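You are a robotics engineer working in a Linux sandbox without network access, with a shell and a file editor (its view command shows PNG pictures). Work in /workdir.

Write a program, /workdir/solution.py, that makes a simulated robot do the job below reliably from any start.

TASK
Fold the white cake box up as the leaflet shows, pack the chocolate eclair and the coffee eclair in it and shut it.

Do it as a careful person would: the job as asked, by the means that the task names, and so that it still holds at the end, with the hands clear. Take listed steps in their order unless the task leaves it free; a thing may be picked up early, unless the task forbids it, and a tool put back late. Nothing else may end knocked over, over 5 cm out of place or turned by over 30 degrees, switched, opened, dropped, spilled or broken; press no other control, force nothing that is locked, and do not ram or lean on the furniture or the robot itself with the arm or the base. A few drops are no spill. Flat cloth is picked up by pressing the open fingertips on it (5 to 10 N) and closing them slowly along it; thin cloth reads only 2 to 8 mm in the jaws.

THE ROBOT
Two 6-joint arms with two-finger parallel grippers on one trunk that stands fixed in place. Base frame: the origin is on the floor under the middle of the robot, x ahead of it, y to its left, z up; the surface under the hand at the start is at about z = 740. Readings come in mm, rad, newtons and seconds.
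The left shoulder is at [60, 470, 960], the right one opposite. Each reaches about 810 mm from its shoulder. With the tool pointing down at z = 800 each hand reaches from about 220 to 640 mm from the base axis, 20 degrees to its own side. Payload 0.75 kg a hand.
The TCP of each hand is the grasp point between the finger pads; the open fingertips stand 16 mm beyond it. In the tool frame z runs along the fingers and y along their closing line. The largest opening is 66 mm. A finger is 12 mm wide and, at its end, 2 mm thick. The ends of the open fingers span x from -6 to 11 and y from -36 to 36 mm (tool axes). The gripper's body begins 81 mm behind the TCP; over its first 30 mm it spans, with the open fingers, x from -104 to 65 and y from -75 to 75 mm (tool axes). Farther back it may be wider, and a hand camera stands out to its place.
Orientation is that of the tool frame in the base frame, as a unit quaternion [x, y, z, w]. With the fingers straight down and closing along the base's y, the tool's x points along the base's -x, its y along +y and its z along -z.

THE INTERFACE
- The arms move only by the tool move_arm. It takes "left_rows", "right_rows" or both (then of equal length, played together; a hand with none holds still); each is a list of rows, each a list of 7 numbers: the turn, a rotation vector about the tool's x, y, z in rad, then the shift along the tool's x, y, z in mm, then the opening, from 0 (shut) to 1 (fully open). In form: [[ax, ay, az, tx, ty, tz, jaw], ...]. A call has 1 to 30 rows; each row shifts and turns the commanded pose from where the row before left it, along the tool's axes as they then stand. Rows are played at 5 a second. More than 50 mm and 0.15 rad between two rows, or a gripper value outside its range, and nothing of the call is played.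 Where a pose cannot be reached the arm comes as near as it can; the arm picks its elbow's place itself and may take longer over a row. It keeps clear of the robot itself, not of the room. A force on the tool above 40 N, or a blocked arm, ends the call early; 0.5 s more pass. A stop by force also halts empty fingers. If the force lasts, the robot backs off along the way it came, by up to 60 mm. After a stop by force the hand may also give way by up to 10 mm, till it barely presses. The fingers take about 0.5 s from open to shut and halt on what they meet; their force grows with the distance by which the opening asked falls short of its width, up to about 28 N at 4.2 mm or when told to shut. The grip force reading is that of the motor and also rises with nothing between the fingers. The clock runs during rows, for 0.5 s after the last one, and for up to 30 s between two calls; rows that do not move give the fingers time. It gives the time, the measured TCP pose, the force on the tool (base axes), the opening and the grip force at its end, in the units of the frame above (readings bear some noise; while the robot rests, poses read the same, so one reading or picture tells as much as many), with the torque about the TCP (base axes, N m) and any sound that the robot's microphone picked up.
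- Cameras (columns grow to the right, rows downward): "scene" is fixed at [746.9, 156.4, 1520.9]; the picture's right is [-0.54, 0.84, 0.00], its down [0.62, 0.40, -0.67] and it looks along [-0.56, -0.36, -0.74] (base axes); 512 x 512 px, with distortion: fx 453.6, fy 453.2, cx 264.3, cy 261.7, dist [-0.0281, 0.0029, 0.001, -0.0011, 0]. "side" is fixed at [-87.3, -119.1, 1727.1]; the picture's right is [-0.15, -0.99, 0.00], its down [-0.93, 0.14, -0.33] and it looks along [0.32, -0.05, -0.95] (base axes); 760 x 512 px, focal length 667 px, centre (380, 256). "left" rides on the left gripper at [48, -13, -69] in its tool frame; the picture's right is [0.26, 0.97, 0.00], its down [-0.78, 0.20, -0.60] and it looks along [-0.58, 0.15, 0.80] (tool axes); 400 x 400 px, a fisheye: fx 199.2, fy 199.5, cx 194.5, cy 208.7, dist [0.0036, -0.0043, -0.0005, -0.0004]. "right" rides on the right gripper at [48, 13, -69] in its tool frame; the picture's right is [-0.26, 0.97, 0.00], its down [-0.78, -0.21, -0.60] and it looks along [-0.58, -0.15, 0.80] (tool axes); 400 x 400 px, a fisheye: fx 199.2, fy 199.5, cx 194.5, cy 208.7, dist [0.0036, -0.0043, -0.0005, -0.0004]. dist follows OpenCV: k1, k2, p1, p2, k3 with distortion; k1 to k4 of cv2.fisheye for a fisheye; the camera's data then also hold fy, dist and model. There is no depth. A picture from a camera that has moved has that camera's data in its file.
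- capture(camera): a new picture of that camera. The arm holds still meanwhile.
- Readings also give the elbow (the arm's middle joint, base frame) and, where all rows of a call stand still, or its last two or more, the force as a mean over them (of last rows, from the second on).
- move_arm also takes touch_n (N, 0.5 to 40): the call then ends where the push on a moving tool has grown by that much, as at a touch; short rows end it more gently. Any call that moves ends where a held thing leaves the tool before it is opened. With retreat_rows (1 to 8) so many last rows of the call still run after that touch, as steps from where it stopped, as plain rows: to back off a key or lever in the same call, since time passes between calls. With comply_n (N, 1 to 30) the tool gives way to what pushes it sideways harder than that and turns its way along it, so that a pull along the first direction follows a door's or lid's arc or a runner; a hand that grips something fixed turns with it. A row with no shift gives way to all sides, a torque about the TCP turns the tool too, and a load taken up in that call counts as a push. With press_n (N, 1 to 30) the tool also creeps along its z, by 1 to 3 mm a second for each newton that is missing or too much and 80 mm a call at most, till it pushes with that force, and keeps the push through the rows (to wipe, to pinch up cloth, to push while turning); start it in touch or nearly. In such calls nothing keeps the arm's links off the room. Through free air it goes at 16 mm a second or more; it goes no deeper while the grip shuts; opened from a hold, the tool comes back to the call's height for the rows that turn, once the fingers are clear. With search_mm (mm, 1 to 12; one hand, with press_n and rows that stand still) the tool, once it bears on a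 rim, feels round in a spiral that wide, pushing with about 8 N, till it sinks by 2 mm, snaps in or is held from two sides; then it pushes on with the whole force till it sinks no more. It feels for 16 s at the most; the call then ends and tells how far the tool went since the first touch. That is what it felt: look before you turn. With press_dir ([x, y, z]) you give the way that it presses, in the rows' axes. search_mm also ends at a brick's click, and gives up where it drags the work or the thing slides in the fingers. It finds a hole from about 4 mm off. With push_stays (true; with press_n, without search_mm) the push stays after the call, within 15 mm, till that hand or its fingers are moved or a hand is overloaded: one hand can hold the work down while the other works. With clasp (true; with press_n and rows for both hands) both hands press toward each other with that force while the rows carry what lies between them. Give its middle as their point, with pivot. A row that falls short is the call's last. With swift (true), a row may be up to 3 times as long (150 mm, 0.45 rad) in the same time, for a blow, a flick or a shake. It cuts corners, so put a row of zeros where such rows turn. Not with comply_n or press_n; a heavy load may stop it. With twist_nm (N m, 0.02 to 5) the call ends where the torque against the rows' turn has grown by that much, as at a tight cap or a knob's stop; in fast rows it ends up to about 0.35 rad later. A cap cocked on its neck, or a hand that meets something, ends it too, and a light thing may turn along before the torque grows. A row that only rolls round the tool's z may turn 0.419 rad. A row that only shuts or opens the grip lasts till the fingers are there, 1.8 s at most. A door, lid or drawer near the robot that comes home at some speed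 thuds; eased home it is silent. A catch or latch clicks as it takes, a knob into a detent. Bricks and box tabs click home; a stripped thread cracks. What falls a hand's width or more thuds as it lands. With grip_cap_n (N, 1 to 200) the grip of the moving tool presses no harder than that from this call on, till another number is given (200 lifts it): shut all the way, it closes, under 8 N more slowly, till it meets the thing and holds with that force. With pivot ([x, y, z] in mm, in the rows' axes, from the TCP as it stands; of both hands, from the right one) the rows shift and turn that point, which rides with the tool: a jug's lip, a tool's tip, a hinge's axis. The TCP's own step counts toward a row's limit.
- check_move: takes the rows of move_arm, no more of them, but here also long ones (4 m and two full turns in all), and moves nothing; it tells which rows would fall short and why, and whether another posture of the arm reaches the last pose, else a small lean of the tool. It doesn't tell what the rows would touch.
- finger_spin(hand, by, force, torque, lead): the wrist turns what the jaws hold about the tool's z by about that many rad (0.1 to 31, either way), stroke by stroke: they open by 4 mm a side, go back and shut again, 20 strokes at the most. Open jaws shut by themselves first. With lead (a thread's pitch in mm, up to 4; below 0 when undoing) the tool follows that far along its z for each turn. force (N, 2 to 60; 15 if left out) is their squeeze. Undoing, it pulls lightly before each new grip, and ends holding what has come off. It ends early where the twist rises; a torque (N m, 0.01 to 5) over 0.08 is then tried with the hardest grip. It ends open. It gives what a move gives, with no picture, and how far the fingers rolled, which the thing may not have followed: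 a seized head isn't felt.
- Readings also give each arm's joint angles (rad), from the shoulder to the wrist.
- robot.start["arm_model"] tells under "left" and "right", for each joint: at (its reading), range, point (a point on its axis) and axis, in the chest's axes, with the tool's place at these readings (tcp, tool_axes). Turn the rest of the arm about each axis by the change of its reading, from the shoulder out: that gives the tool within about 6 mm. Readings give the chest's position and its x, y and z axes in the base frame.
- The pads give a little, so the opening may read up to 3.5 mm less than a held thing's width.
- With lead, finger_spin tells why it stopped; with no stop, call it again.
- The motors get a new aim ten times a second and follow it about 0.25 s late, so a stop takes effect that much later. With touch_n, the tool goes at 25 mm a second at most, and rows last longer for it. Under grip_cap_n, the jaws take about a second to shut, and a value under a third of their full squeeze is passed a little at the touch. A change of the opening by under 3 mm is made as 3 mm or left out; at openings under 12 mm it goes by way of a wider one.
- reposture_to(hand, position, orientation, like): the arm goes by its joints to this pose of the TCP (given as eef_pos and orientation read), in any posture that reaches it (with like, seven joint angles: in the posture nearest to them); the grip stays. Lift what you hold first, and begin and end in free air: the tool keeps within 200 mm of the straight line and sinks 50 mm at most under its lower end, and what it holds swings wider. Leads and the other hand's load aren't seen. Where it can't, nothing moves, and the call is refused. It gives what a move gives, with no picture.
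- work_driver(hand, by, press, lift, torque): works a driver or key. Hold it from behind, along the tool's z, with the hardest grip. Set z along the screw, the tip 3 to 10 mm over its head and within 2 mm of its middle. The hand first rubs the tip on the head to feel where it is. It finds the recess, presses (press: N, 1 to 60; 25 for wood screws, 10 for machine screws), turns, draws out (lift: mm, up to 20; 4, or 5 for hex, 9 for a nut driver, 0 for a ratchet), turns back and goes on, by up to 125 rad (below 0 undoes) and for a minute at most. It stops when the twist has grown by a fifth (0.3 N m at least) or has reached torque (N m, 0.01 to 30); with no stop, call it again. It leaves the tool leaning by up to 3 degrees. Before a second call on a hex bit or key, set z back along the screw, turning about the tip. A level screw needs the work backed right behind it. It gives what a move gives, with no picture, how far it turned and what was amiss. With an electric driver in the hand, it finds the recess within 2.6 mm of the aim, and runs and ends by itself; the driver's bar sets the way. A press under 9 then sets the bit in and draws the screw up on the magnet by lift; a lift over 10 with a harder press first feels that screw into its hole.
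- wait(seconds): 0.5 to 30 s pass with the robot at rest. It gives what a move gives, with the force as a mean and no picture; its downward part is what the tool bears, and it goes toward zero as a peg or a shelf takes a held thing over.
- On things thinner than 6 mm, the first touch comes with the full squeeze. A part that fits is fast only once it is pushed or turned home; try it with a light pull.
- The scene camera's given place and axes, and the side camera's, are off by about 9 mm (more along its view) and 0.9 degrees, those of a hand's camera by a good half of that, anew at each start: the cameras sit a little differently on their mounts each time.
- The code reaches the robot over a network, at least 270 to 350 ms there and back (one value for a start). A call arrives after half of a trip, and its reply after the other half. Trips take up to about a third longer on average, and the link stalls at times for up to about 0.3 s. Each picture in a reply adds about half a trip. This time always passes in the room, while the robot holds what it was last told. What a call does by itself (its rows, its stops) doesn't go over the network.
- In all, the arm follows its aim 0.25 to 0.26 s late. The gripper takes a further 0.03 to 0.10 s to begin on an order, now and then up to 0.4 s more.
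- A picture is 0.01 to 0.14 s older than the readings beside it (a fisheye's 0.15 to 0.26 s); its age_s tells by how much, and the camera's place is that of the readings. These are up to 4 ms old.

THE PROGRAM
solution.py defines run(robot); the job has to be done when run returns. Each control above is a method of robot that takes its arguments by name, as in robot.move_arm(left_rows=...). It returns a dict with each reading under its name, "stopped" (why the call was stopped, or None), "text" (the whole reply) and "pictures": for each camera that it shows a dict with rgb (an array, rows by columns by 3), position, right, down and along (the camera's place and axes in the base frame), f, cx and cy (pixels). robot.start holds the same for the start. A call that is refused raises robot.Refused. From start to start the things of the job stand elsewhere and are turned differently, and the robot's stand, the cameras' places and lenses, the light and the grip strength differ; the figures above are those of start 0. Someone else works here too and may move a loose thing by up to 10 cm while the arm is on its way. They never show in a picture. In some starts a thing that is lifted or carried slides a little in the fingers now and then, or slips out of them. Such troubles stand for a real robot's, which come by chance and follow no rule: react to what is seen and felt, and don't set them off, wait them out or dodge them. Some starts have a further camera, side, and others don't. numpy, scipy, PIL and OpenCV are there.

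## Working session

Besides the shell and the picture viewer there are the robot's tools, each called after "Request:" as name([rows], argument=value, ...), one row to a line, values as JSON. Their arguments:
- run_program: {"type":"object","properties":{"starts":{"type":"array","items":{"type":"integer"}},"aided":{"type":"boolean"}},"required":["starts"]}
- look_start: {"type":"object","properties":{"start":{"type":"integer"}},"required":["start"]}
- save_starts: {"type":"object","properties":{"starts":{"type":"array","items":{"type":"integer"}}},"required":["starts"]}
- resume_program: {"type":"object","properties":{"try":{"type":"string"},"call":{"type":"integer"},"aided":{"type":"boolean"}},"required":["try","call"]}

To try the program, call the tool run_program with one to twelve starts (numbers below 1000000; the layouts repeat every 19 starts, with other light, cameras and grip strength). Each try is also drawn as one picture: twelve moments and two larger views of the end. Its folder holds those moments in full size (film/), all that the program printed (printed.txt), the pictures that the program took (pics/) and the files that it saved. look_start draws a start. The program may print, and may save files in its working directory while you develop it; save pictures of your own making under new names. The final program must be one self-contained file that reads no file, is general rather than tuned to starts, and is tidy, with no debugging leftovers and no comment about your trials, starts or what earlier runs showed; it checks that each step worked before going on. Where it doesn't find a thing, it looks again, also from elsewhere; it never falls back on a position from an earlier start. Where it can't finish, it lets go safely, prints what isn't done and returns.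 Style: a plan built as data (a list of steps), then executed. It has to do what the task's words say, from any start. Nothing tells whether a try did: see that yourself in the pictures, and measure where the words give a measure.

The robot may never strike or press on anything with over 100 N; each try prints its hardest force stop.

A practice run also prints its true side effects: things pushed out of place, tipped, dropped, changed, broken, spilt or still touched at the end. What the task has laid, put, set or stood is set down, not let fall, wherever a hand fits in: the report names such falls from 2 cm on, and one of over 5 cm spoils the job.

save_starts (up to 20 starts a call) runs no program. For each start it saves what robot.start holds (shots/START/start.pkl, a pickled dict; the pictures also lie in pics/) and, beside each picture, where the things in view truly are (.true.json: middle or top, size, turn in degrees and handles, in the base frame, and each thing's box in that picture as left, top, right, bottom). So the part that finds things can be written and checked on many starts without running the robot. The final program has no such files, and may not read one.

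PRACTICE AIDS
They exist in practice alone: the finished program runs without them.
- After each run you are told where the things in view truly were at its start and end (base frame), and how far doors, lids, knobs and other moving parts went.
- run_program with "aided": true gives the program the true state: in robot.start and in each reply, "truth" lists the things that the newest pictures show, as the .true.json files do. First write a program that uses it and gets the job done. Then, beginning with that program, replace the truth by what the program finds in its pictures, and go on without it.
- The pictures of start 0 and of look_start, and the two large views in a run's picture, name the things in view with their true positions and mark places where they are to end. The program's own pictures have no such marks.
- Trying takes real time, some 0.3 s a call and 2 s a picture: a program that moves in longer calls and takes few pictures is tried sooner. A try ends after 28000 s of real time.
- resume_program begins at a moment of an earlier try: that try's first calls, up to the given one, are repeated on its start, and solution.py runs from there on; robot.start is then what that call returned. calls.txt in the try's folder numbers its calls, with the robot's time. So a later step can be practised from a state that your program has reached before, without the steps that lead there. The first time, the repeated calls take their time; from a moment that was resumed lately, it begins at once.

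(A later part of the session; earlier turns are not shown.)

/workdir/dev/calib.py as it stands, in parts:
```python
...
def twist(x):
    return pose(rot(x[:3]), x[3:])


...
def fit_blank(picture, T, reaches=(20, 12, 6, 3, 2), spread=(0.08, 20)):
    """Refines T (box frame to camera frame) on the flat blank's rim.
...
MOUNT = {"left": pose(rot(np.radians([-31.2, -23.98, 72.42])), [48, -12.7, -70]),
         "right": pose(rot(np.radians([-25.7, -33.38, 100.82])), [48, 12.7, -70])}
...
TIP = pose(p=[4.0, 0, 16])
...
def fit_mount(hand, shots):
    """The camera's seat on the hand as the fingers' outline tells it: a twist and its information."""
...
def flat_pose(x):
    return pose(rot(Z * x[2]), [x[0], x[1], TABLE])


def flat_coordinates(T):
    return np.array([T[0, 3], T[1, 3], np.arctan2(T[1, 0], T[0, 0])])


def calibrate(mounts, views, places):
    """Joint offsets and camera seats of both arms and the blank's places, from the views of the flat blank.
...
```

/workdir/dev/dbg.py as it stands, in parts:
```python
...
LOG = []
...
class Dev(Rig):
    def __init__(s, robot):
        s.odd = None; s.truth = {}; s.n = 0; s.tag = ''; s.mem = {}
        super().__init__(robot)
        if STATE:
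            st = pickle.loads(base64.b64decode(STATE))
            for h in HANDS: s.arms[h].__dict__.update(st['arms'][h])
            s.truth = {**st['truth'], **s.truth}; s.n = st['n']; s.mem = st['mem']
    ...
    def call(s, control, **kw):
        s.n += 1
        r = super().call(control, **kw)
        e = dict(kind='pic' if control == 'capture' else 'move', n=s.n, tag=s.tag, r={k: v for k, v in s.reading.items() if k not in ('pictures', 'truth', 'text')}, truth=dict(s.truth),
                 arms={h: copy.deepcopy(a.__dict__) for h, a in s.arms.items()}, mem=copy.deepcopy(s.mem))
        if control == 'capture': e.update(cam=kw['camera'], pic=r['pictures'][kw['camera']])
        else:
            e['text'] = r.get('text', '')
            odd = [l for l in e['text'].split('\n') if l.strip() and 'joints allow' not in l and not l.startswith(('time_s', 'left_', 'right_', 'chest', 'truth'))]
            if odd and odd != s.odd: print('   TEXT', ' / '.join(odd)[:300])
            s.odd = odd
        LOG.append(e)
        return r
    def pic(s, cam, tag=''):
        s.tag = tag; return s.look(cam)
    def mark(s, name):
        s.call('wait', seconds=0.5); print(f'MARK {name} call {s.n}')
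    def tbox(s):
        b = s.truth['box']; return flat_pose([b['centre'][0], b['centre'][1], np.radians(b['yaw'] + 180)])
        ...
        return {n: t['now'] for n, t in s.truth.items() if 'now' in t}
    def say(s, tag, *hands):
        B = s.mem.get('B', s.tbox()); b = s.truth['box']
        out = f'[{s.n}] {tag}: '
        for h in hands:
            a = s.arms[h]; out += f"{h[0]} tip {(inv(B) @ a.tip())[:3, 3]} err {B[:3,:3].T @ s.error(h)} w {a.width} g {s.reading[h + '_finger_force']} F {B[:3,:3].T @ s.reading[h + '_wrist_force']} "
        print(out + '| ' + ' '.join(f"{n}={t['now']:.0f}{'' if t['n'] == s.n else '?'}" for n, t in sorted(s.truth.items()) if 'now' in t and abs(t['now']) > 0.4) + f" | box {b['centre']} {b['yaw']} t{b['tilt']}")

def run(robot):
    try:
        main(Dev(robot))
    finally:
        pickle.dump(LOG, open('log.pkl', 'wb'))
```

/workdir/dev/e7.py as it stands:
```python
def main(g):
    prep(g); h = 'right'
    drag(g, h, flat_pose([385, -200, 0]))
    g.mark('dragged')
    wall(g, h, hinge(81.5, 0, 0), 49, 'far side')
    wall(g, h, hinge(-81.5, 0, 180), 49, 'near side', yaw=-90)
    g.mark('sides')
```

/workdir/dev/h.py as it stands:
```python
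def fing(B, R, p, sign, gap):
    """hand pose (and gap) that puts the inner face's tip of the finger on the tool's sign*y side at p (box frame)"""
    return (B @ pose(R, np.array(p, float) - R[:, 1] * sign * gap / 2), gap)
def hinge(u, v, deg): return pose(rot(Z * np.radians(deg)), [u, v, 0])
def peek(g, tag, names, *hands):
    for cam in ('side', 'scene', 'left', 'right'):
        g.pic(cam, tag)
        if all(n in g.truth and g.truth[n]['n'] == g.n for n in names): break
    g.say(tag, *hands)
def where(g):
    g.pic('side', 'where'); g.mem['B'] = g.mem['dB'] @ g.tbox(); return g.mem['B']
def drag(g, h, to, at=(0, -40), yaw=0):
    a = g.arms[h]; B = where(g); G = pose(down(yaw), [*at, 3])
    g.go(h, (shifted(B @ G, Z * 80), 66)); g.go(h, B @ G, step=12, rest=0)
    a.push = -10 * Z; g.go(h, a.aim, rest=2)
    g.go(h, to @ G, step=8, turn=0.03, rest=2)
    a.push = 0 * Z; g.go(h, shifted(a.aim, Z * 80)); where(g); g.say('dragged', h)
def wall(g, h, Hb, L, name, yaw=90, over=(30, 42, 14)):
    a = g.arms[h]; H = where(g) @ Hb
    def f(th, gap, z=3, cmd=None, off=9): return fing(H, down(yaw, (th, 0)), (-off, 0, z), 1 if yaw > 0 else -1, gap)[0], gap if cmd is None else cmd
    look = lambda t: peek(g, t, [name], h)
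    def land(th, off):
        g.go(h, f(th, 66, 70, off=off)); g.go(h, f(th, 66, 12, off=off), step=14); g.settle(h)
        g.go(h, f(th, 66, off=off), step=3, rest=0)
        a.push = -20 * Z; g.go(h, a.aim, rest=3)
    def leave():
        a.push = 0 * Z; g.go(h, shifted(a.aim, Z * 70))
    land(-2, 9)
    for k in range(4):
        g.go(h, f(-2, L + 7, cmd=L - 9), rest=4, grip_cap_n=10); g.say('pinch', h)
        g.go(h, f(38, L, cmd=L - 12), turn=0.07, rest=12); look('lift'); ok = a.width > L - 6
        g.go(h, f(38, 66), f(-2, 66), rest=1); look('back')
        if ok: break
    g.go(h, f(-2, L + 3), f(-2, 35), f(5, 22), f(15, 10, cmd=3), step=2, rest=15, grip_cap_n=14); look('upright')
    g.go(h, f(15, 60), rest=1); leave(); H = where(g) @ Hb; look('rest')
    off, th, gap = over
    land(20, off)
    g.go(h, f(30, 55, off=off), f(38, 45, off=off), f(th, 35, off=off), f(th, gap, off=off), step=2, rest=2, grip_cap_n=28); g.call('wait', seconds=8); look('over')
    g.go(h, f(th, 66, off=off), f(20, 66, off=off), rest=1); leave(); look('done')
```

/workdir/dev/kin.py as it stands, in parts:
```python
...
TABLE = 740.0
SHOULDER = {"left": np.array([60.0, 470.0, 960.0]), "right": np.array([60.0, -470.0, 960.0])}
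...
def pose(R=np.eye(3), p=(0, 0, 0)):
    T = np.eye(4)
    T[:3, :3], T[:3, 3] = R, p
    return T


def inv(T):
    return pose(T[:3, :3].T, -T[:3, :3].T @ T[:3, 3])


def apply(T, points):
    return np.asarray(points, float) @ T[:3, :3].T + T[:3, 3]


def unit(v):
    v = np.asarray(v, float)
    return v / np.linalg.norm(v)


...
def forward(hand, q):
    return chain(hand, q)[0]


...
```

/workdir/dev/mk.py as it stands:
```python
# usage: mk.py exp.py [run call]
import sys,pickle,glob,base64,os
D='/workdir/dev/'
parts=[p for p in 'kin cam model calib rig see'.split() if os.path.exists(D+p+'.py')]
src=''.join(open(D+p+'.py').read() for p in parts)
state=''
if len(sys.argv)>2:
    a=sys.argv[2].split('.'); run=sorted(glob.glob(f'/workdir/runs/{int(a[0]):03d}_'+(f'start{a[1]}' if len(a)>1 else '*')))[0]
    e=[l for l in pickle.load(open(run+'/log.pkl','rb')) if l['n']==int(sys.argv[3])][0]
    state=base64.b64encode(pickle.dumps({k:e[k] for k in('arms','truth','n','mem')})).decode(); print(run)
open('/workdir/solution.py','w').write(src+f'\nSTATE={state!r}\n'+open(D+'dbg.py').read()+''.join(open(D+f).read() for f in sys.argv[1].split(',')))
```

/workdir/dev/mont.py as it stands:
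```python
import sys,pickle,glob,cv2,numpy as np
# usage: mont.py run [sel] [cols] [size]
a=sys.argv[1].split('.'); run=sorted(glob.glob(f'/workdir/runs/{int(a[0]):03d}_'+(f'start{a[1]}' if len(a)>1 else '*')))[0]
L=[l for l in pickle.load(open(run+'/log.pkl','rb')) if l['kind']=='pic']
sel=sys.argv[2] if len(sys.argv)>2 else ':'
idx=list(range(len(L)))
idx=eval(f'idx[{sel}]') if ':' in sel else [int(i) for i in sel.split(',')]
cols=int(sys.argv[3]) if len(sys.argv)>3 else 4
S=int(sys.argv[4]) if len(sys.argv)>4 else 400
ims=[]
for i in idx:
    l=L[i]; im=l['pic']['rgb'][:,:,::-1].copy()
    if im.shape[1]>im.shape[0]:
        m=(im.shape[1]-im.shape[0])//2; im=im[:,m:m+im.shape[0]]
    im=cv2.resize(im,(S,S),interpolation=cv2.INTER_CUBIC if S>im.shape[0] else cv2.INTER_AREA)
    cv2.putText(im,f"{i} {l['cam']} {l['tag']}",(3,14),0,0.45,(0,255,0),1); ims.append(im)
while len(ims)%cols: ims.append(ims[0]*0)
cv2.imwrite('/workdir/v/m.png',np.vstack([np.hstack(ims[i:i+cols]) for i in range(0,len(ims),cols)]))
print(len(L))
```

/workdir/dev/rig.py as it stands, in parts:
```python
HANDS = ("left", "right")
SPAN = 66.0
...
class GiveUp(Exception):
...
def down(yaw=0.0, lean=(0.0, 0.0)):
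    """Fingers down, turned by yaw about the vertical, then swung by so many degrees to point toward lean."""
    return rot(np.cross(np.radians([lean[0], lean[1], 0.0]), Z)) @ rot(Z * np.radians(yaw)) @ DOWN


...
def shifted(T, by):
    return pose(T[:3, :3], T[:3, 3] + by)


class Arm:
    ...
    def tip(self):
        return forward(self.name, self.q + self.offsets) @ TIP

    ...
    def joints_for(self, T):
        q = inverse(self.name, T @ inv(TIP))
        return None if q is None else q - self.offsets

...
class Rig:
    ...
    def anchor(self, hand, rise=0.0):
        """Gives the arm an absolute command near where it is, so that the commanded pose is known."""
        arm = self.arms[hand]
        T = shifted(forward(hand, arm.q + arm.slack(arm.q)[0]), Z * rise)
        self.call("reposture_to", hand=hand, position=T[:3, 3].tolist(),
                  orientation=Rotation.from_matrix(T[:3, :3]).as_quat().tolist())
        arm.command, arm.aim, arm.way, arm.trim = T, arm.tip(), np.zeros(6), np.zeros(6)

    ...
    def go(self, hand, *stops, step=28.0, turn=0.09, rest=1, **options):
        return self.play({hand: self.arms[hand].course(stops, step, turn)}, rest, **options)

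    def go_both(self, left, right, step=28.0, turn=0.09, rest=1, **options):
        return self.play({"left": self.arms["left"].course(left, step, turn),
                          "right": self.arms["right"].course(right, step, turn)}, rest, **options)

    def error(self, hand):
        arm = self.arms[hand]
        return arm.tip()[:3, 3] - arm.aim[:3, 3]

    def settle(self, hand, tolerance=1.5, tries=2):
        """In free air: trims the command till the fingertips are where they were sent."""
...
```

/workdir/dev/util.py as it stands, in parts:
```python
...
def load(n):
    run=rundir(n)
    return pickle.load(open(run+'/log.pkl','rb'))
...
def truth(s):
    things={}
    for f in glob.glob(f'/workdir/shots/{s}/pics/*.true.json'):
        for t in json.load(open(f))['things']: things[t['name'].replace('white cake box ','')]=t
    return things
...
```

View /workdir/start0/pics/000_scene.png

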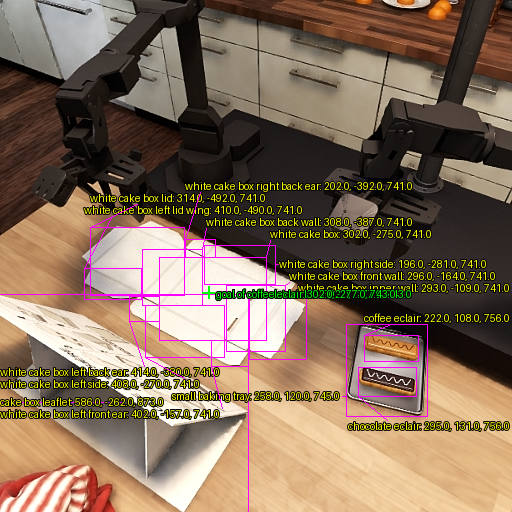

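```bash
cd /workdir && ls runs v && cat shots/2/pics/000_side.true.json | python3 -c "
import json,sys
d=json.load(sys.stdin)
for k,v in d.items():
    if k!='things': print(k,v)
for t in d['things']: print(t)
"
```

```text
runs:
002_start0
003_start7
004_start12
005_start12
006_start1
006_start6
007_start13
008_start13
009_start13
010_start13
011_start13
012_start13
013_start13
014_start13
015_start13
016_start13
017_start13
018_start13
019_start13
020_start2

v:
l.png
m.png
m1.png
m2.png
right.png
scene.png
side.png
time_s 0.0
{'name': 'white cake box', 'centre': [349.0, -236.0, 741.0], 'size': [163.0, 173.0, 3.0], 'yaw': -177.0, 'tilt': 0, 'foot_top_z': [740.0, 743.0], 'box': [370, 261, 500, 388]}
{'name': 'chocolate eclair', 'centre': [478.0, 201.0, 756.0], 'size': [32.0, 105.0, 24.0], 'yaw': -105.0, 'tilt': 0, 'foot_top_z': [744.0, 767.0], 'box': [225, 131, 273, 175]}
{'name': 'white cake box inside', 'top': [349.0, -238.0, 743.0], 'size': [136.0, 136.0], 'yaw': -177.0}
{'name': 'coffee eclair', 'centre': [458.0, 127.0, 756.0], 'size': [32.0, 105.0, 24.0], 'yaw': -105.0, 'tilt': 0, 'foot_top_z': [744.0, 767.0], 'box': [254, 156, 303, 204]}
{'name': 'white cake box left side', 'centre': [455.0, -230.0, 741.0], 'moves': 'turns', 'axis': [0.06, -1.0, 0.0], 'pivot': [430.0, -231.0, 741.0], 'now': 0.0, 'shut_open': [90.0, 0.0], 'box': [409, 238, 508, 298]}
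{'name': 'white cake box left back ear', 'centre': [461.0, -341.0, 741.0], 'handles': [[452.0, -362.0, 741.0]], 'moves': 'turns', 'axis': [-1.0, -0.06, 0.0], 'pivot': [460.0, -313.0, 741.0], 'now': 0.0, 'shut_open': [90.0, 0.0], 'box': [499, 275, 537, 309]}
{'name': 'white cake box back wall', 'centre': [355.0, -347.0, 741.0], 'moves': 'turns', 'axis': [-1.0, -0.06, 0.0], 'pivot': [354.0, -322.0, 741.0], 'now': -0.0, 'shut_open': [90.0, 0.0], 'box': [467, 299, 528, 400]}
{'name': 'white cake box left front ear', 'centre': [448.0, -118.0, 741.0], 'handles': [[437.0, -96.0, 741.0]], 'moves': 'turns', 'axis': [1.0, 0.06, 0.0], 'pivot': [451.0, -147.0, 741.0], 'now': -0.0, 'shut_open': [90.0, 0.0], 'box': [378, 230, 418, 260]}
{'name': 'cake box leaflet', 'centre': [674.0, -267.0, 873.0], 'size': [420.0, 193.0, 265.0], 'yaw': -89.0, 'tilt': 0, 'foot_top_z': [740.0, 1005.0], 'box': [399, 13, 718, 266]}
{'name': 'white cake box front wall', 'centre': [343.0, -125.0, 741.0], 'moves': 'turns', 'axis': [1.0, 0.06, 0.0], 'pivot': [344.0, -150.0, 741.0], 'now': -0.0, 'shut_open': [90.0, 0.0], 'box': [342, 250, 407, 346]}
{'name': 'small baking tray', 'centre': [468.0, 164.0, 745.0], 'size': [170.0, 140.0, 10.0], 'yaw': -105.0, 'tilt': 0, 'foot_top_z': [740.0, 750.0], 'box': [207, 119, 322, 223]}
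{'name': 'white cake box right side', 'centre': [243.0, -242.0, 741.0], 'moves': 'turns', 'axis': [-0.06, 1.0, 0.0], 'pivot': [267.0, -241.0, 741.0], 'now': 0.0, 'shut_open': [90.0, 0.0], 'box': [359, 347, 465, 415]}
{'name': 'white cake box left lid wing', 'centre': [457.0, -451.0, 741.0], 'handles': [[472.0, -461.0, 741.0]], 'moves': 'turns', 'axis': [0.06, -1.0, 0.0], 'pivot': [438.0, -449.0, 741.0], 'now': 0.0, 'shut_open': [90.0, 0.0], 'box': [530, 305, 616, 348]}
{'name': 'white cake box wall top', 'centre': [341.0, -97.0, 741.0], 'moves': 'turns', 'axis': [1.0, 0.06, 0.0], 'pivot': [341.0, -101.0, 741.0], 'now': -0.0, 'shut_open': [90.0, 0.0], 'box': [340, 251, 380, 333]}
{'name': 'white cake box right back ear', 'centre': [249.0, -352.0, 741.0], 'handles': [[255.0, -373.0, 741.0]], 'moves': 'turns', 'axis': [-1.0, -0.06, 0.0], 'pivot': [247.0, -325.0, 741.0], 'now': 0.0, 'shut_open': [90.0, 0.0], 'box': [455, 389, 497, 423]}
{'name': 'white cake box lid', 'centre': [361.0, -453.0, 741.0], 'moves': 'turns', 'axis': [-1.0, -0.06, 0.0], 'pivot': [356.0, -371.0, 741.0], 'now': 0.0, 'shut_open': [90.0, 0.0], 'box': [497, 312, 620, 436]}
```

```bash
cd /workdir && cat > dev/prep.py <<'EOF'

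PARK = {'left': pose(down(), [300, 330, 980]), 'right': pose(down(), [300, -380, 980])}
def aimed(h, R, target, dist):
    C = inv(TIP) @ MOUNT[h]
    return pose(R, np.array(target) - R @ (C[:3, 3] + C[:3, 2] * dist))
VIEWS = {'right': [((60, -30), 0, (-25, 10), 250), ((0, 40), 50, (-10, 10), 230), ((0, -90), -40, (-15, 10), 230), ((0, 90), 90, (0, 25), 220), ((60, -90), 0, (10, 0), 200)],
         'left': [((0, 40), -90, (0, -5), 260), ((20, 70), -45, (-10, -20), 240), ((-20, 70), -125, (10, -10), 240), ((0, 60), -90, (15, -30), 230), ((30, 100), -10, (-10, -25), 220)]}
def prep(g, hands=HANDS):
    for h in HANDS: g.anchor(h)
    g.go_both([PARK['left']], [PARK['right']])
    B = g.tbox(); mounts = {}; views = []
    for h in ('right', 'left'):
        if h not in hands: continue
        shots = []
        for at, yaw, lean, dist in VIEWS[h]:
            T = aimed(h, down(yaw, lean), apply(B, [*at, 0]), dist); T[2, 3] = max(T[2, 3], TABLE + 80)
            for k in range(30):
                if g.arms[h].joints_for(shifted(T, unit((T[:3, 3] - SHOULDER[h]) * [1, 1, 0]) * 15)) is not None: break
                T = shifted(T, -unit((T[:3, 3] - SHOULDER[h]) * [1, 1, 0]) * 10)
            else: print('skip', h, at); continue
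            g.go(h, T, rest=3); shots.append((g.pic(h, 'cal'), g.arms[h].q))
        g.go(h, PARK[h])
        mounts[h] = fit_mount(h, [(p, SPAN) for p, q in shots])
        for p, q in shots:
            T, H, n = fit_blank(p, inv(forward(h, q) @ MOUNT[h] @ twist(mounts[h][0])) @ B)
            print(n, end=' ')
            if n > 90: views.append((h, q, T, H, 0))
            else: print('poor view', h, n)
    arms, places = calibrate(mounts, views, [B])
    for h in arms:
        a = g.arms[h]; a.offsets, a.mount = arms[h]; a.aim = a.tip(); print(h, np.degrees(a.offsets))
    g.mem['B'] = places[0]; g.mem['dB'] = places[0] @ inv(B)
    print('box', flat_coordinates(places[0]) - flat_coordinates(B))
    g.mark('prep')
EOF
python3 dev/mk.py prep.py,h.py,e7.py
```

```text
(no output)
```

Request:
run_program(starts=[2], aided=true)

```text
start 2: the program ran to its end; ended at 275 s after 127 calls; force stops 0; side effects: none; picture: runs/021_start2/film.png
truly, at the start (base frame, mm): white cake box middle [349.0, -236.0, 741.0], turned -177.0 degrees; chocolate eclair middle [478.0, 201.0, 756.0], turned -105.0 degrees; white cake box inside top [349.0, -238.0, 743.0], turned -177.0 degrees; coffee eclair middle [458.0, 127.0, 756.0], turned -105.0 degrees; white cake box left side middle [455.0, -230.0, 741.0], turned to 0.0 degrees (shut 90.0, open 0.0); white cake box left back ear middle [461.0, -341.0, 741.0], turned to 0.0 degrees (shut 90.0, open 0.0); white cake box back wall middle [355.0, -347.0, 741.0], turned to -0.0 degrees (shut 90.0, open 0.0); white cake box left front ear middle [448.0, -118.0, 741.0], turned to -0.0 degrees (shut 90.0, open 0.0); cake box leaflet middle [674.0, -267.0, 873.0], turned -89.0 degrees; white cake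 box front wall middle [343.0, -125.0, 741.0], turned to -0.0 degrees (shut 90.0, open 0.0); small baking tray middle [468.0, 164.0, 745.0], turned -105.0 degrees; white cake box right side middle [243.0, -242.0, 741.0], turned to 0.0 degrees (shut 90.0, open 0.0); white cake box left lid wing middle [457.0, -451.0, 741.0], turned to 0.0 degrees (shut 90.0, open 0.0); white cake box wall top middle [341.0, -97.0, 741.0], turned to -0.0 degrees (shut 90.0, open 0.0); white cake box right back ear middle [249.0, -352.0, 741.0], turned to 0.0 degrees (shut 90.0, open 0.0); white cake box lid middle [361.0, -453.0, 741.0], turned to 0.0 degrees (shut 90.0, open 0.0)
truly, at the end (base frame, mm): white cake box middle [338.0, -228.0, 741.0], turned -175.0 degrees; chocolate eclair middle [478.0, 201.0, 756.0], turned -105.0 degrees; white cake box inside top [338.0, -230.0, 743.0], turned -175.0 degrees; coffee eclair middle [458.0, 127.0, 756.0], turned -105.0 degrees; white cake box right side middle [232.0, -237.0, 742.0], turned to 0.4 degrees (shut 90.0, open 0.0); white cake box right front ear middle [222.0, -125.0, 742.0], turned to 0.3 degrees (shut 90.0, open 0.0); white cake box front wall middle [328.0, -117.0, 742.0], turned to 0.3 degrees (shut 90.0, open 0.0); white cake box right back ear middle [242.0, -348.0, 742.0], turned to 0.4 degrees (shut 90.0, open 0.0); white cake box back wall middle [348.0, -339.0, 742.0], turned to 0.0 degrees (shut 90.0, open 0.0); white cake box wall top middle [326.0, -89.0, 742.0], turned to -0.1 degrees (shut 90.0, open 0.0); white cake box left side middle [433.0, -220.0, 762.0], turned to 54.4 degrees (shut 90.0, open 0.0); white cake box inner wall middle [323.0, -62.0, 742.0], turned to -0.0 degrees (shut 90.0, open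 0.0); white cake box left front ear middle [423.0, -108.0, 761.0], turned to -0.0 degrees (shut 90.0, open 0.0); white cake box left back ear middle [443.0, -330.0, 761.0], turned to 0.2 degrees (shut 90.0, open 0.0); white cake box right lid wing middle [262.0, -456.0, 742.0], turned to 0.0 degrees (shut 90.0, open 0.0); white cake box lid middle [357.0, -445.0, 742.0], turned to -0.0 degrees (shut 90.0, open 0.0)
truly, parts that move: white cake box left side turns from 90 (shut) to 0 (open) degrees: 0 at the start, 0 to 97.7 on the way, 54.4 at the end; white cake box left back ear turns from 90 (shut) to 0 (open) degrees: 0 at the start, 0 to 0.3 on the way, 0.2 at the end; white cake box back wall turns from 90 (shut) to 0 (open) degrees: -0 at the start, -0 to 0.2 on the way, 0 at the end; white cake box left front ear turns from 90 (shut) to 0 (open) degrees: -0 at the start, -0 to -0 on the way, -0 at the end; white cake box front wall turns from 90 (shut) to 0 (open) degrees: -0 at the start, -0 to 0.4 on the way, 0.3 at the end; white cake box right side turns from 90 (shut) to 0 (open) degrees: 0 at the start, 0 to 0.4 on the way, 0.4 at the end; white cake box left lid wing turns from 90 (shut) to 0 (open) degrees: 0 at the start, 0 to 0.2 on the way, 0.2 at the end; white cake box wall top turns from 90 (shut) to 0 (open) degrees: -0 at the start, -0.1 to -0 on the way, -0.1 at the end
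mm and 0.0 rad)
   TEXT right hand out of reach, approached as far as the arm can: row 1 (row 1: the arm would meet the robot's body; short by 4.0 mm and 0.017 rad)
[88] pinch: r tip [-98.8   0.1  59.3] err [ 1.7  0.1 57.2] w 41.5 g 0.1 F [-4.4 -5.   1.8] | far side=54 | box [338.0, -228.0, 741.0] -175.0 t0
[90] lift: r tip [-86.5   2.   75.7] err [ 5.3  2.  57.6] w 38.6 g 0.0 F [-7.7 -5.6  2. ] | far side=54 | box [338.0, -228.0, 741.0] -175.0 t0
[92] back: r tip [-103.2    2.2   59.8] err [ 2.3  2.2 57.9] w 65.5 g 0.0 F [ 7.   8.3 -4.8] | far side=54 | box [338.0, -228.0, 741.0] -175.0 t0
[93] pinch: r tip [-98.8   0.4  59.3] err [ 1.7  0.4 57.3] w 41.8 g 0.1 F [-2.5 -2.4  2.5] | far side=54 | box [338.0, -228.0, 741.0] -175.0 t0
[95] lift: r tip [-86.8   1.3  75.3] err [ 5.   1.3 57.2] w 38.6 g 0.0 F [-8.3 -4.9  1.6] | far side=54 | box [338.0, -228.0, 741.0] -175.0 t0
[97] back: r tip [-102.3    2.    60.7] err [ 3.2  2.  58.8] w 65.5 g 0.2 F [ 6.7  8.7 -4. ] | far side=54 | box [338.0, -228.0, 741.0] -175.0 t0
[98] pinch: r tip [-98.2  -0.1  59.6] err [ 2.3 -0.1 57.6] w 41.8 g 0.0 F [-4.4 -4.6  1.3] | far side=54 | box [338.0, -228.0, 741.0] -175.0 t0
[100] lift: r tip [-86.4   1.6  76. ] err [ 5.4  1.6 57.9] w 38.9 g 0.0 F [-7.8 -6.2  1.7] | far side=54 | box [338.0, -228.0, 741.0] -175.0 t0
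[102] back: r tip [-101.7    2.3   60.8] err [ 3.7  2.3 58.9] w 66.1 g 0.1 F [ 7.1  9.3 -4.5] | far side=54 | box [338.0, -228.0, 741.0] -175.0 t0
[103] pinch: r tip [-98.1   0.2  59.7] err [ 2.3  0.2 57.7] w 42.0 g 0.1 F [-4.7 -4.9  3.4] | far side=54 | box [338.0, -228.0, 741.0] -175.0 t0
[105] lift: r tip [-85.    1.3  76.2] err [ 6.8  1.3 58.1] w 38.9 g 0.0 F [-7.5 -6.3  1.9] | far side=54 | box [338.0, -228.0, 741.0] -175.0 t0
[107] back: r tip [-102.1    1.9   60.7] err [ 3.4  1.9 58.9] w 66.1 g 0.0 F [ 6.3  8.8 -4.9] | far side=54 | box [338.0, -228.0, 741.0] -175.0 t0
[110] upright: r tip [-73.2   0.8  62.5] err [ 4.1  0.8 58.2] w 2.0 g 0.0 F [-6.4 -4.7  1.7] | far side=54 | box [338.0, -228.0, 741.0] -175.0 t0
[114] rest: r tip [-93.3   4.2 143.9] err [ 8.2  4.2 63.2] w 60.0 g 0.0 F [ 0.1 -0.2 -7.8] | far side=54 | box [338.0, -228.0, 741.0] -175.0 t0
[123] over: r tip [-53.6   9.2  67.6] err [ 3.1  9.2 60. ] w 13.9 g 0.1 F [-5.8 -2.2  2.1] | far side=54 | box [338.0, -228.0, 741.0] -175.0 t0
[126] done: r tip [-77.7  11.2 151. ] err [ 4.8 11.2 66.7] w 65.8 g 0.1 F [-1.1 -1.1 -8.2] | far side=54 | box [338.0, -228.0, 741.0] -175.0 t0
MARK sides call 127
```

```bash
cd /workdir && head -32 runs/021_start2/printed.txt | cut -c1-260; python3 dev/mont.py 21 5:17 4 330
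```

```text
261 193 252 163 154 313 238 265 318 269 right [-1.5  0.4 -0.6  6.3  1.7 -0.1]
left [ 1.   0.1  0.3 -4.7  3.2 -0.2]
box [-6.1  9.1  0. ]
MARK prep call 26
[33] dragged: r tip [  4.7 -40.4  81.5] err [ 1.  -1.7 -1.5] w 66.1 g 0.1 F [-0.7 -0.1 -8.2] |  | box [386.0, -211.0, 741.0] -178.0 t0
MARK dragged call 34
[42] pinch: r tip [100.6  -1.   -0.8] err [ 0.1 -1.  -2.8] w 57.7 g 9.1 F [9.1 4.8 9.2] |  | box [385.0, -212.0, 741.0] -178.0 t0
[44] lift: r tip [88.4 -3.  12.8] err [-3.4 -3.  -5.3] w 37.7 g 0.1 F [2.3 0.4 9.2] | far side=3 | box [385.0, -212.0, 741.0] -178.0 t0
[46] back: r tip [102.1   0.7  -1.1] err [-3.4  0.7 -2.9] w 66.1 g 0.3 F [-10.9  -5.8  23.5] | far side=3 | box [382.0, -212.0, 741.0] -178.0 t0
[47] pinch: r tip [98.4  0.  -1. ] err [-2.1  0.  -3. ] w 58.0 g 8.8 F [11.4  6.4 11.6] | far side=3 | box [383.0, -212.0, 741.0] -178.0 t0
[49] lift: r tip [88.6 -2.9 13. ] err [-3.2 -2.9 -5.1] w 38.3 g 0.1 F [2.5 0.9 7.6] | far side=17 | box [377.0, -214.0, 741.0] -178.0 t0
[51] back: r tip [101.7  -0.3  -1. ] err [-3.8 -0.3 -2.9] w 66.1 g 0.0 F [-13.8  -8.5  22.7] | far side=17 | box [374.0, -215.0, 741.0] -178.0 t0
[52] pinch: r tip [94.3  0.5 -0.6] err [-6.2  0.5 -2.6] w 47.6 g 2.2 F [ 4.2  2.5 14.5] | far side=17 | box [376.0, -214.0, 741.0] -178.0 t0
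[54] lift: r tip [90.4 -0.4 14.7] err [-1.4 -0.4 -3.3] w 42.9 g 8.6 F [5.8 2.  7.8] | far side=59 | box [376.0, -214.0, 741.0] -178.0 t0
[56] back: r tip [100.8   1.5  -1.3] err [-4.6  1.5 -3.2] w 66.1 g 0.0 F [-12.   -7.7  23.8] | far side=29 | box [372.0, -215.0, 741.0] -177.0 t0
[57] pinch: r tip [92.6  2.4 -0.6] err [-7.9  2.4 -2.6] w 42.3 g 2.7 F [ 5.9  5.  13.3] | far side=29 | box [375.0, -215.0, 741.0] -177.0 t0
[59] lift: r tip [87.6  0.5 12.9] err [-4.2  0.5 -5.2] w 38.3 g 6.1 F [7.4 5.1 6.3] | far side=70 | box [376.0, -215.0, 741.0] -177.0 t0
[61] back: r tip [99.6  2.7 -0.8] err [-5.9  2.7 -2.6] w 66.1 g 2.2 F [-13.8  -7.2  26.2] | far side=37 | box [372.0, -216.0, 741.0] -177.0 t0
[64] upright: r tip [72.   1.   0.3] err [-5.3  1.  -4. ] w 3.5 g 5.1 F [4.5 4.8 9.7] | far side=98 | box [375.0, -216.0, 741.0] -177.0 t0
[68] rest: r tip [119.9   4.2  80.5] err [-1.1  0.1 -0.2] w 60.0 g 0.1 F [ 0.6  0.2 -8.3] | far side=54 | box [367.0, -220.0, 741.0] -176.0 t0
[77] over: r tip [72.7 -5.6 21.4] err [16.  -5.6 13.7] w 32.2 g 24.4 F [ 1.3 -6.2 34.8] | far side=73 | box [342.0, -226.0, 741.0] -175.0 t0
[80] done: r tip [84.  -2.4 83.6] err [ 1.5 -2.4 -0.7] w 65.5 g 0.1 F [-1.1 -0.7 -8. ] | far side=54 | box [338.0, -228.0, 741.0] -175.0 t0
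   TEXT right hand out of reach, approached as far as the arm can: row 2 (row 2: the arm would meet the robot's body; short by 12.0 mm and 0.0 rad)
   TEXT right hand out of reach, approached as far as the arm can: row 1 (row 1: the arm would meet the robot's body; short by 12.0 mm and 0.017 rad)
   TEXT right hand out of reach, approached as far as the arm can: row 1 (row 1: the arm would meet the robot's body; short by 3.0 mm and 0.0 rad)
   TEXT right hand out of reach, approached as far as the arm can: row 1 (row 1: the arm would meet the robot's body; short by 4.0 mm and 0.017 rad)
[88] pinch: r tip [-98.8   0.1  59.3] err [ 1.7  0.1 57.2] w 41.5 g 0.1 F [-4.4 -5.   1.8] | far side=54 | box [338.0, -228.0, 741.0] -175.0 t0
[90] lift: r tip [-86.5   2.   75.7] err [ 5.3  2.  57.6] w 38.6 g 0.0 F [-7.7 -5.6  2. ] | far side=54 | box [338.0, -228.0, 741.0] -175.0 t0
[92] back: r tip [-103.2    2.2   59.8] err [ 2.3  2.2 57.9] w 65.5 g 0.0 F [ 7.   8.3 -4.8] | far side=54 | box [338.0, -228.0, 741.0] -175.0 t0
[93] pinch: r tip [-98.8   0.4  59.3] err [ 1.7  0.4 57.3] w 41.8 g 0.1 F [-2.5 -2.4  2.5] | far side=54 | box [338.0, -228.0, 741.0] -175.0 t0
[95] lift: r tip [-86.8   1.3  75.3] err [ 5.   1.3 57.2] w 38.6 g 0.0 F [-8.3 -4.9  1.6] | far side=54 | box [338.0, -228.0, 741.0] -175.0 t0
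[97] back: r tip [-102.3    2.    60.7] err [ 3.2  2.  58.8] w 65.5 g 0.2 F [ 6.7  8.7 -4. ] | far side=54 | box [338.0, -228.0, 741.0] -175.0 t0
40
```

View /workdir/v/m.png

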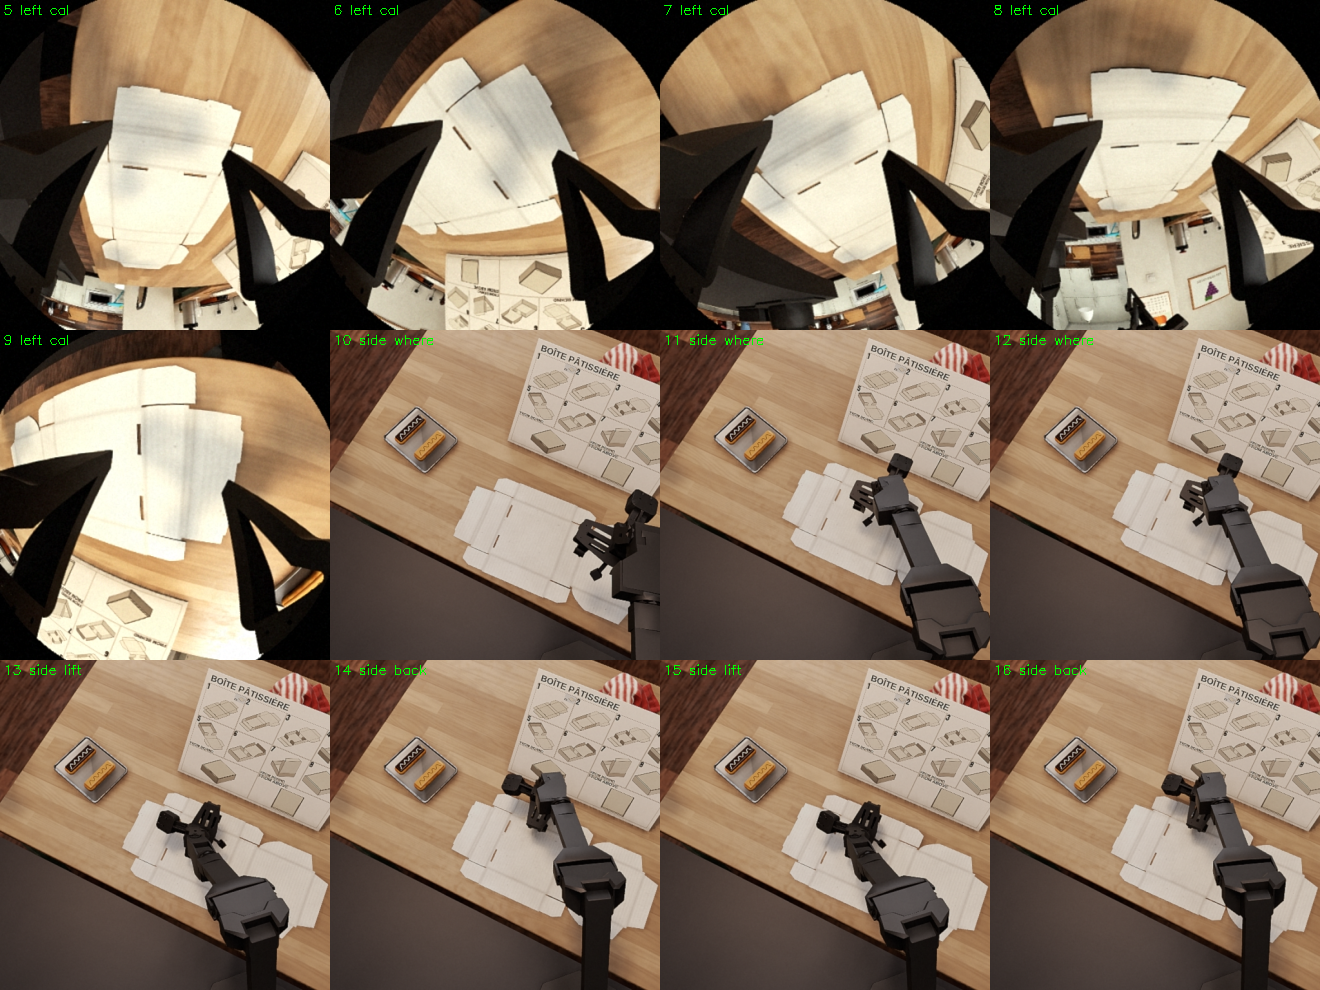

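```bash
cd /workdir
python3 - <<'EOF'
s=open('dev/dbg.py').read()
a=s.index("    def say("); b=s.index("def run(robot)")
s=s[:a]+'''    def say(s, tag, *hands):
        B = s.mem.get('B', s.tbox()); b = s.truth['box']; I = lambda v: ','.join(f'{x:.0f}' for x in v)
        out = f'[{s.n}] {tag}: '
        for h in hands:
            a = s.arms[h]; out += f"{h[0]} {I((inv(B) @ a.tip())[:3, 3])} e {I(B[:3,:3].T @ s.error(h))} w{a.width:.1f} g{s.reading[h + '_finger_force']:.0f} F {I(B[:3,:3].T @ s.reading[h + '_wrist_force'])} "
        new = {n: round(t['now']) for n, t in s.truth.items() if 'now' in t}
        print(out + '| ' + ' '.join(f"{n}={v}" for n, v in sorted(new.items()) if abs(v - s.said.get(n, 0)) > 0) + f" | {I(b['centre'])} {(b['yaw'] + 360) % 360 - 180:.0f}" + (f" t{b['tilt']}" if b['tilt'] else ''))
        s.said = new

'''+s[b:]
s=s.replace("s.odd = None;","s.odd = None; s.said = {};")
s=s.replace("""            if odd and odd != s.odd: print('   TEXT', ' / '.join(odd)[:300])""","""            if odd and odd != s.odd: print('   TEXT', ' / '.join(odd)[:300])
            if 'out of reach' in e['text']: LOG.append(e); raise GiveUp('short')""")
s=s.replace("""    finally:""","""    except GiveUp as e:
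        print('GIVEUP', e)
    finally:""")
open('dev/dbg.py','w').write(s)
s=open('dev/h.py').read()
s=s[:s.index('def wall(')]+'''def wall(g, h, Hb, L, name, yaw=90, over=((24, 12, 66), (30, 52), (38, 40), (42, 28), (42, 12)), a0=12):
    a = g.arms[h]; H = where(g) @ Hb; off = a0
    def f(th, gap, z=3, cmd=None): return fing(H, down(yaw, (th, 0)), (-off, 0, z), 1 if yaw > 0 else -1, gap)[0], gap if cmd is None else cmd
    look = lambda t: peek(g, t, [name], h)
    def land(th):
        g.go(h, f(th, 66, 70)); g.go(h, f(th, 66, 12), step=14); g.settle(h)
        g.go(h, f(th, 66), step=3, rest=0)
        a.push = -20 * Z; g.go(h, a.aim, rest=3)
    def leave():
        a.push = 0 * Z; g.go(h, shifted(a.aim, Z * 70))
    land(-2); R = L + off
    for k in range(5):
        g.go(h, f(-2, R - 1, cmd=R - 12), rest=4, grip_cap_n=10); w = a.width; g.say('pinch', h)
        if w < R - 6: break
        g.go(h, f(18, R - 3, cmd=R - 16), turn=0.07, rest=14); look('lift')
        g.go(h, f(18, 66), f(-2, 66), rest=1); look('back')
    g.go(h, f(15, R - 15), f(28, R - 25), f(36, 25), f(42, 10, cmd=6), step=2, turn=0.04, rest=2, grip_cap_n=16); g.call('wait', seconds=6); look('upright')
    g.go(h, f(42, 66), f(20, 66), rest=1); leave(); H = where(g) @ Hb; look('rest')
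    off, th, gap = over[0]; land(th)
    g.go(h, *[f(*o) for o in over[1:]], step=2, turn=0.04, rest=2, grip_cap_n=28); g.call('wait', seconds=9); look('over')
    g.go(h, f(over[-1][0], 66), f(20, 66), rest=1); leave(); look('done')
'''
open('dev/h.py','w').write(s)
EOF
cat > dev/e7.py <<'EOF'
def main(g):
    h = 'right'
    wall(g, h, hinge(81.5, 0, 0), 49, 'far side', over=((28, 12, 66), (24, 55), (34, 45), (42, 32), (42, 14)))
    g.mark('far')
    drag(g, h, flat_pose([400, -200, 0]))
    wall(g, h, hinge(-81.5, 0, 180), 49, 'near side', yaw=-90, over=((28, 12, 66), (24, 55), (34, 45), (42, 32), (42, 14)))
    g.mark('sides')
EOF
python3 dev/mk.py prep.py,h.py,e7.py 21 34
```

```text
/workdir/runs/021_start2
```

Request:
resume_program(try="021_start2", call=34, aided=true)

```text
start 2: the program ran to its end; ended at 271 s after 91 calls; force stops 2, the hardest at 40 N; side effects: none; picture: runs/022_start2/film.png
truly, at the start (base frame, mm): white cake box middle [349.0, -236.0, 741.0], turned -177.0 degrees; chocolate eclair middle [478.0, 201.0, 756.0], turned -105.0 degrees; white cake box inside top [349.0, -238.0, 743.0], turned -177.0 degrees; coffee eclair middle [458.0, 127.0, 756.0], turned -105.0 degrees; white cake box left side middle [455.0, -230.0, 741.0], turned to 0.0 degrees (shut 90.0, open 0.0); white cake box left back ear middle [461.0, -341.0, 741.0], turned to 0.0 degrees (shut 90.0, open 0.0); white cake box back wall middle [355.0, -347.0, 741.0], turned to -0.0 degrees (shut 90.0, open 0.0); white cake box left front ear middle [448.0, -118.0, 741.0], turned to -0.0 degrees (shut 90.0, open 0.0); cake box leaflet middle [674.0, -267.0, 873.0], turned -89.0 degrees; white cake box front wall middle [343.0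, -125.0, 741.0], turned to -0.0 degrees (shut 90.0, open 0.0); small baking tray middle [468.0, 164.0, 745.0], turned -105.0 degrees; white cake box right side middle [243.0, -242.0, 741.0], turned to 0.0 degrees (shut 90.0, open 0.0); white cake box left lid wing middle [457.0, -451.0, 741.0], turned to 0.0 degrees (shut 90.0, open 0.0); white cake box wall top middle [341.0, -97.0, 741.0], turned to -0.0 degrees (shut 90.0, open 0.0); white cake box right back ear middle [249.0, -352.0, 741.0], turned to 0.0 degrees (shut 90.0, open 0.0); white cake box lid middle [361.0, -453.0, 741.0], turned to 0.0 degrees (shut 90.0, open 0.0)
truly, at the end (base frame, mm): white cake box middle [410.0, -197.0, 741.0], turned -178.0 degrees; chocolate eclair middle [478.0, 201.0, 756.0], turned -105.0 degrees; white cake box inside top [410.0, -199.0, 743.0], turned -178.0 degrees; coffee eclair middle [458.0, 127.0, 756.0], turned -105.0 degrees; white cake box right side middle [305.0, -200.0, 749.0], turned to 18.5 degrees (shut 90.0, open 0.0); white cake box right back ear middle [309.0, -311.0, 749.0], turned to 0.2 degrees (shut 90.0, open 0.0); white cake box right front ear middle [302.0, -88.0, 749.0], turned to 0.1 degrees (shut 90.0, open 0.0); white cake box back wall middle [413.0, -309.0, 742.0], turned to 0.0 degrees (shut 90.0, open 0.0); white cake box front wall middle [407.0, -86.0, 742.0], turned to 0.6 degrees (shut 90.0, open 0.0); white cake box wall top middle [406.0, -58.0, 742.0], turned to -0.1 degrees (shut 90.0, open 0.0); white cake box left side middle [514.0, -194.0, 752.0], turned to 24.1 degrees (shut 90.0, open 0.0); white cake box inner wall middle [406.0, -31.0, 742.0], turned to -0.0 degrees (shut 90.0, open 0.0); white cake box left back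 ear middle [517.0, -305.0, 752.0], turned to 0.0 degrees (shut 90.0, open 0.0); white cake box left front ear middle [511.0, -82.0, 751.0], turned to -0.1 degrees (shut 90.0, open 0.0); white cake box right lid wing middle [321.0, -420.0, 742.0], turned to 0.3 degrees (shut 90.0, open 0.0); white cake box lid middle [416.0, -415.0, 742.0], turned to -0.0 degrees (shut 90.0, open 0.0)
truly, parts that move: white cake box left side turns from 90 (shut) to 0 (open) degrees: 0 at the start, 0 to 55.1 on the way, 24.1 at the end; white cake box left back ear turns from 90 (shut) to 0 (open) degrees: 0 at the start, 0 to 0.2 on the way, 0 at the end; white cake box back wall turns from 90 (shut) to 0 (open) degrees: -0 at the start, -0 to 0.3 on the way, 0 at the end; white cake box left front ear turns from 90 (shut) to 0 (open) degrees: -0 at the start, -0.1 to -0 on the way, -0.1 at the end; white cake box front wall turns from 90 (shut) to 0 (open) degrees: -0 at the start, -0 to 0.8 on the way, 0.6 at the end; white cake box right side turns from 90 (shut) to 0 (open) degrees: 0 at the start, 0 to 37.7 on the way, 18.5 at the end; white cake box left lid wing turns from 90 (shut) to 0 (open) degrees: 0 at the start, 0 to 0.1 on the way, 0.1 at the end; white cake box wall top turns from 90 (shut) to 0 (open) degrees: -0 at the start, -0.1 to -0 on the way, -0.1 at the end
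r 94,-2,-2 e -5,-2,-3 w51.6 g3 F 2,1,16 |  | 373,-215,741 3
[60] upright: r 85,-4,17 e 12,-4,11 w45.2 g14 F 4,-2,32 | far side=55 | 370,-215,741 2
[64] rest: r 118,3,81 e -1,-1,-3 w65.5 g0 F -0,0,-8 | far side=29 | 368,-216,742 2
[71] over: r 61,-5,6 e 3,-5,-2 w11.6 g0 F 5,2,19 | far side=23 | 370,-217,741 2
[74] done: r 83,-1,80 e -2,-1,-4 w65.8 g0 F -1,-1,-8 |  | 365,-219,741 2
MARK far call 75
[82] dragged: r 6,-47,79 e -2,-2,-4 w65.8 g0 F -0,-1,-8 | far side=24 | 396,-205,741 2
[90] pinch: r -103,-2,-0 e -3,-2,-2 w57.7 g9 F -6,-4,20 |  | 394,-205,741 2
[92] lift: r -100,-2,10 e -3,-2,-2 w56.3 g9 F -7,-5,21 | near side=24 | 394,-205,741 2
[94] back: r -106,-2,-0 e -4,-2,-2 w65.8 g0 F 4,7,9 | near side=8 | 395,-205,741 2
[95] pinch: r -103,-3,-1 e -3,-3,-3 w56.8 g8 F -7,-5,19 |  | 394,-205,741 2
[97] lift: r -100,-1,10 e -3,-1,-2 w55.1 g9 F -6,-5,19 | near side=33 | 394,-205,741 2
[99] back: r -105,-1,-0 e -2,-1,-2 w66.1 g0 F 7,8,8 | near side=13 | 396,-205,741 2
[100] pinch: r -101,-2,-1 e -2,-2,-3 w55.1 g8 F -6,-6,18 |  | 394,-205,741 2
[102] lift: r -100,-1,9 e -2,-1,-2 w53.1 g8 F -7,-4,19 | near side=38 | 394,-205,741 2
[104] back: r -105,-1,-0 e -3,-1,-2 w65.8 g0 F 5,8,8 | near side=17 | 397,-204,741 2
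[105] pinch: r -100,-1,0 e -1,-1,-2 w53.6 g9 F -5,-4,16 |  | 395,-205,741 2
   TEXT stops so far: 1, the hardest at 40 N / stopped in row 17 (right hand): the force on the tool passed its limit at 40 N (the readings are from after the stop); the commanded pose is now the measured one
stopped: stopped in row 17 (right hand): the force on the tool passed its limit at 40 N (the readings are from after the stop); the commanded pose is now the measured one
   TEXT stops so far: 1, the hardest at 40 N
[108] upright: r -96,-0,15 e 1,-0,-2 w45.8 g0 F 5,5,1 | near side=24 | 398,-204,741 2
[112] rest: r -106,-5,80 e -3,-4,-4 w66.1 g0 F -0,-0,-8 | near side=18 | 399,-204,742 2
[121] over: r -64,-1,6 e -6,-1,-1 w11.3 g0 F -8,-4,19 |  | 395,-203,741 3
   TEXT stops so far: 2, the hardest at 40 N / stopped in row 2 (right hand): the force on the tool passed its limit at 40 N (the readings are from after the stop); the commanded pose is now the measured one
stopped: stopped in row 2 (right hand): the force on the tool passed its limit at 40 N (the readings are from after the stop); the commanded pose is now the measured one
   TEXT stops so far: 2, the hardest at 40 N
[124] done: r -68,2,82 e -1,-2,-7 w66.1 g0 F 3,2,-7 | front=1 | 410,-197,741 2
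MARK sides call 125
```

```bash
cd /workdir && python3 - <<'EOF'
s=open('dev/h.py').read()
s=s[:s.index('def wall(')]+'''class Pinch:
    def __init__(s, g, h, Hb, name, yaw, off):
        s.g, s.h, s.H, s.name, s.yaw, s.off, s.a = g, h, where(g) @ Hb, name, yaw, off, g.arms[h]
    def f(s, th, gap, z=3, cmd=None): return fing(s.H, down(s.yaw, (th, 0)), (-s.off, 0, z), 1 if s.yaw > 0 else -1, gap)[0], gap if cmd is None else cmd
    def look(s, t): peek(s.g, t, [s.name], s.h)
    def go(s, *st, **k):
        if not s.g.go(s.h, *st, **k): raise GiveUp('stopped')
    def land(s, th, push=19, gap=66):
        s.go(s.f(th, gap, 70)); s.go(s.f(th, gap, 12), step=14); s.g.settle(s.h)
        s.go(s.f(th, gap), step=3, rest=0)
        s.a.push = -push * Z; s.go(s.a.aim, rest=3)
    def leave(s):
        s.a.push = 0 * Z; s.go(s.a.aim, rest=2); s.go(shifted(s.a.aim, Z * 70))
    def stick(s, L, d, th):
        """tilt and gap with the edge of a wall at th degrees d deep on the finger"""
        x, z = L * np.cos(np.radians(th)) + 1.5 + s.off, L * np.sin(np.radians(th)) - 1.5
        R = np.hypot(x, z); t = np.arctan2(z, x) - np.arcsin(min(1, d / R))
        return np.degrees(t), np.sqrt(max(R * R - d * d, 0)) - 0.087 * d
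def ratchet(g, h, Hb, L, name, yaw=90, off=12):
    p = Pinch(g, h, Hb, name, yaw, off); f = p.f; a = p.a
    p.land(-2); w = L + off
    for k, (th, hold) in enumerate([(18, 14), (36, 16), (38, 28)]):
        p.go(f(-2, w - 3, cmd=w - 14), rest=4, grip_cap_n=10); w = a.width; g.say('pinch', h)
        p.go(f(th, w - 3, cmd=w - 14), turn=0.07, rest=hold); p.look('lift')
        p.go(f(th, 66), f(-2, 66), rest=1); p.look('back')
    p.go(f(-2, 45), f(5, 33), f(15, 22), f(25, 10, cmd=3), step=2, rest=20, grip_cap_n=12); p.look('upright')
    p.go(f(25, 60), rest=1); p.leave(); p.look('rest')
def overfold(g, h, Hb, name, yaw, off, path):
    p = Pinch(g, h, Hb, name, yaw, off); f = p.f
    p.land(path[0][0])
    p.go(*[f(*o) for o in path[1:]], step=2, turn=0.04, rest=2, grip_cap_n=24); g.call('wait', seconds=9); p.look('over')
    p.go(f(path[-1][0], 66), f(20, 66), rest=1); p.leave(); p.look('done')
def wall(g, h, Hb, name, yaw):
    ratchet(g, h, Hb, 49, name, yaw); g.mark('half')
    overfold(g, h, Hb, name, yaw, 27, [(6, 66), (12, 54), (22, 46), (32, 38), (40, 28), (43, 12)]); g.mark('wall')
'''
open('dev/h.py','w').write(s)
EOF
cat > dev/e7.py <<'EOF'
def main(g):
    h = 'right'
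    wall(g, h, hinge(81.5, 0, 0), 'far side', 90)
    drag(g, h, flat_pose([400, -200, 0]))
    wall(g, h, hinge(-81.5, 0, 180), 'near side', -90)
EOF
python3 dev/mk.py prep.py,h.py,e7.py 21 34
```

```text
/workdir/runs/021_start2
```

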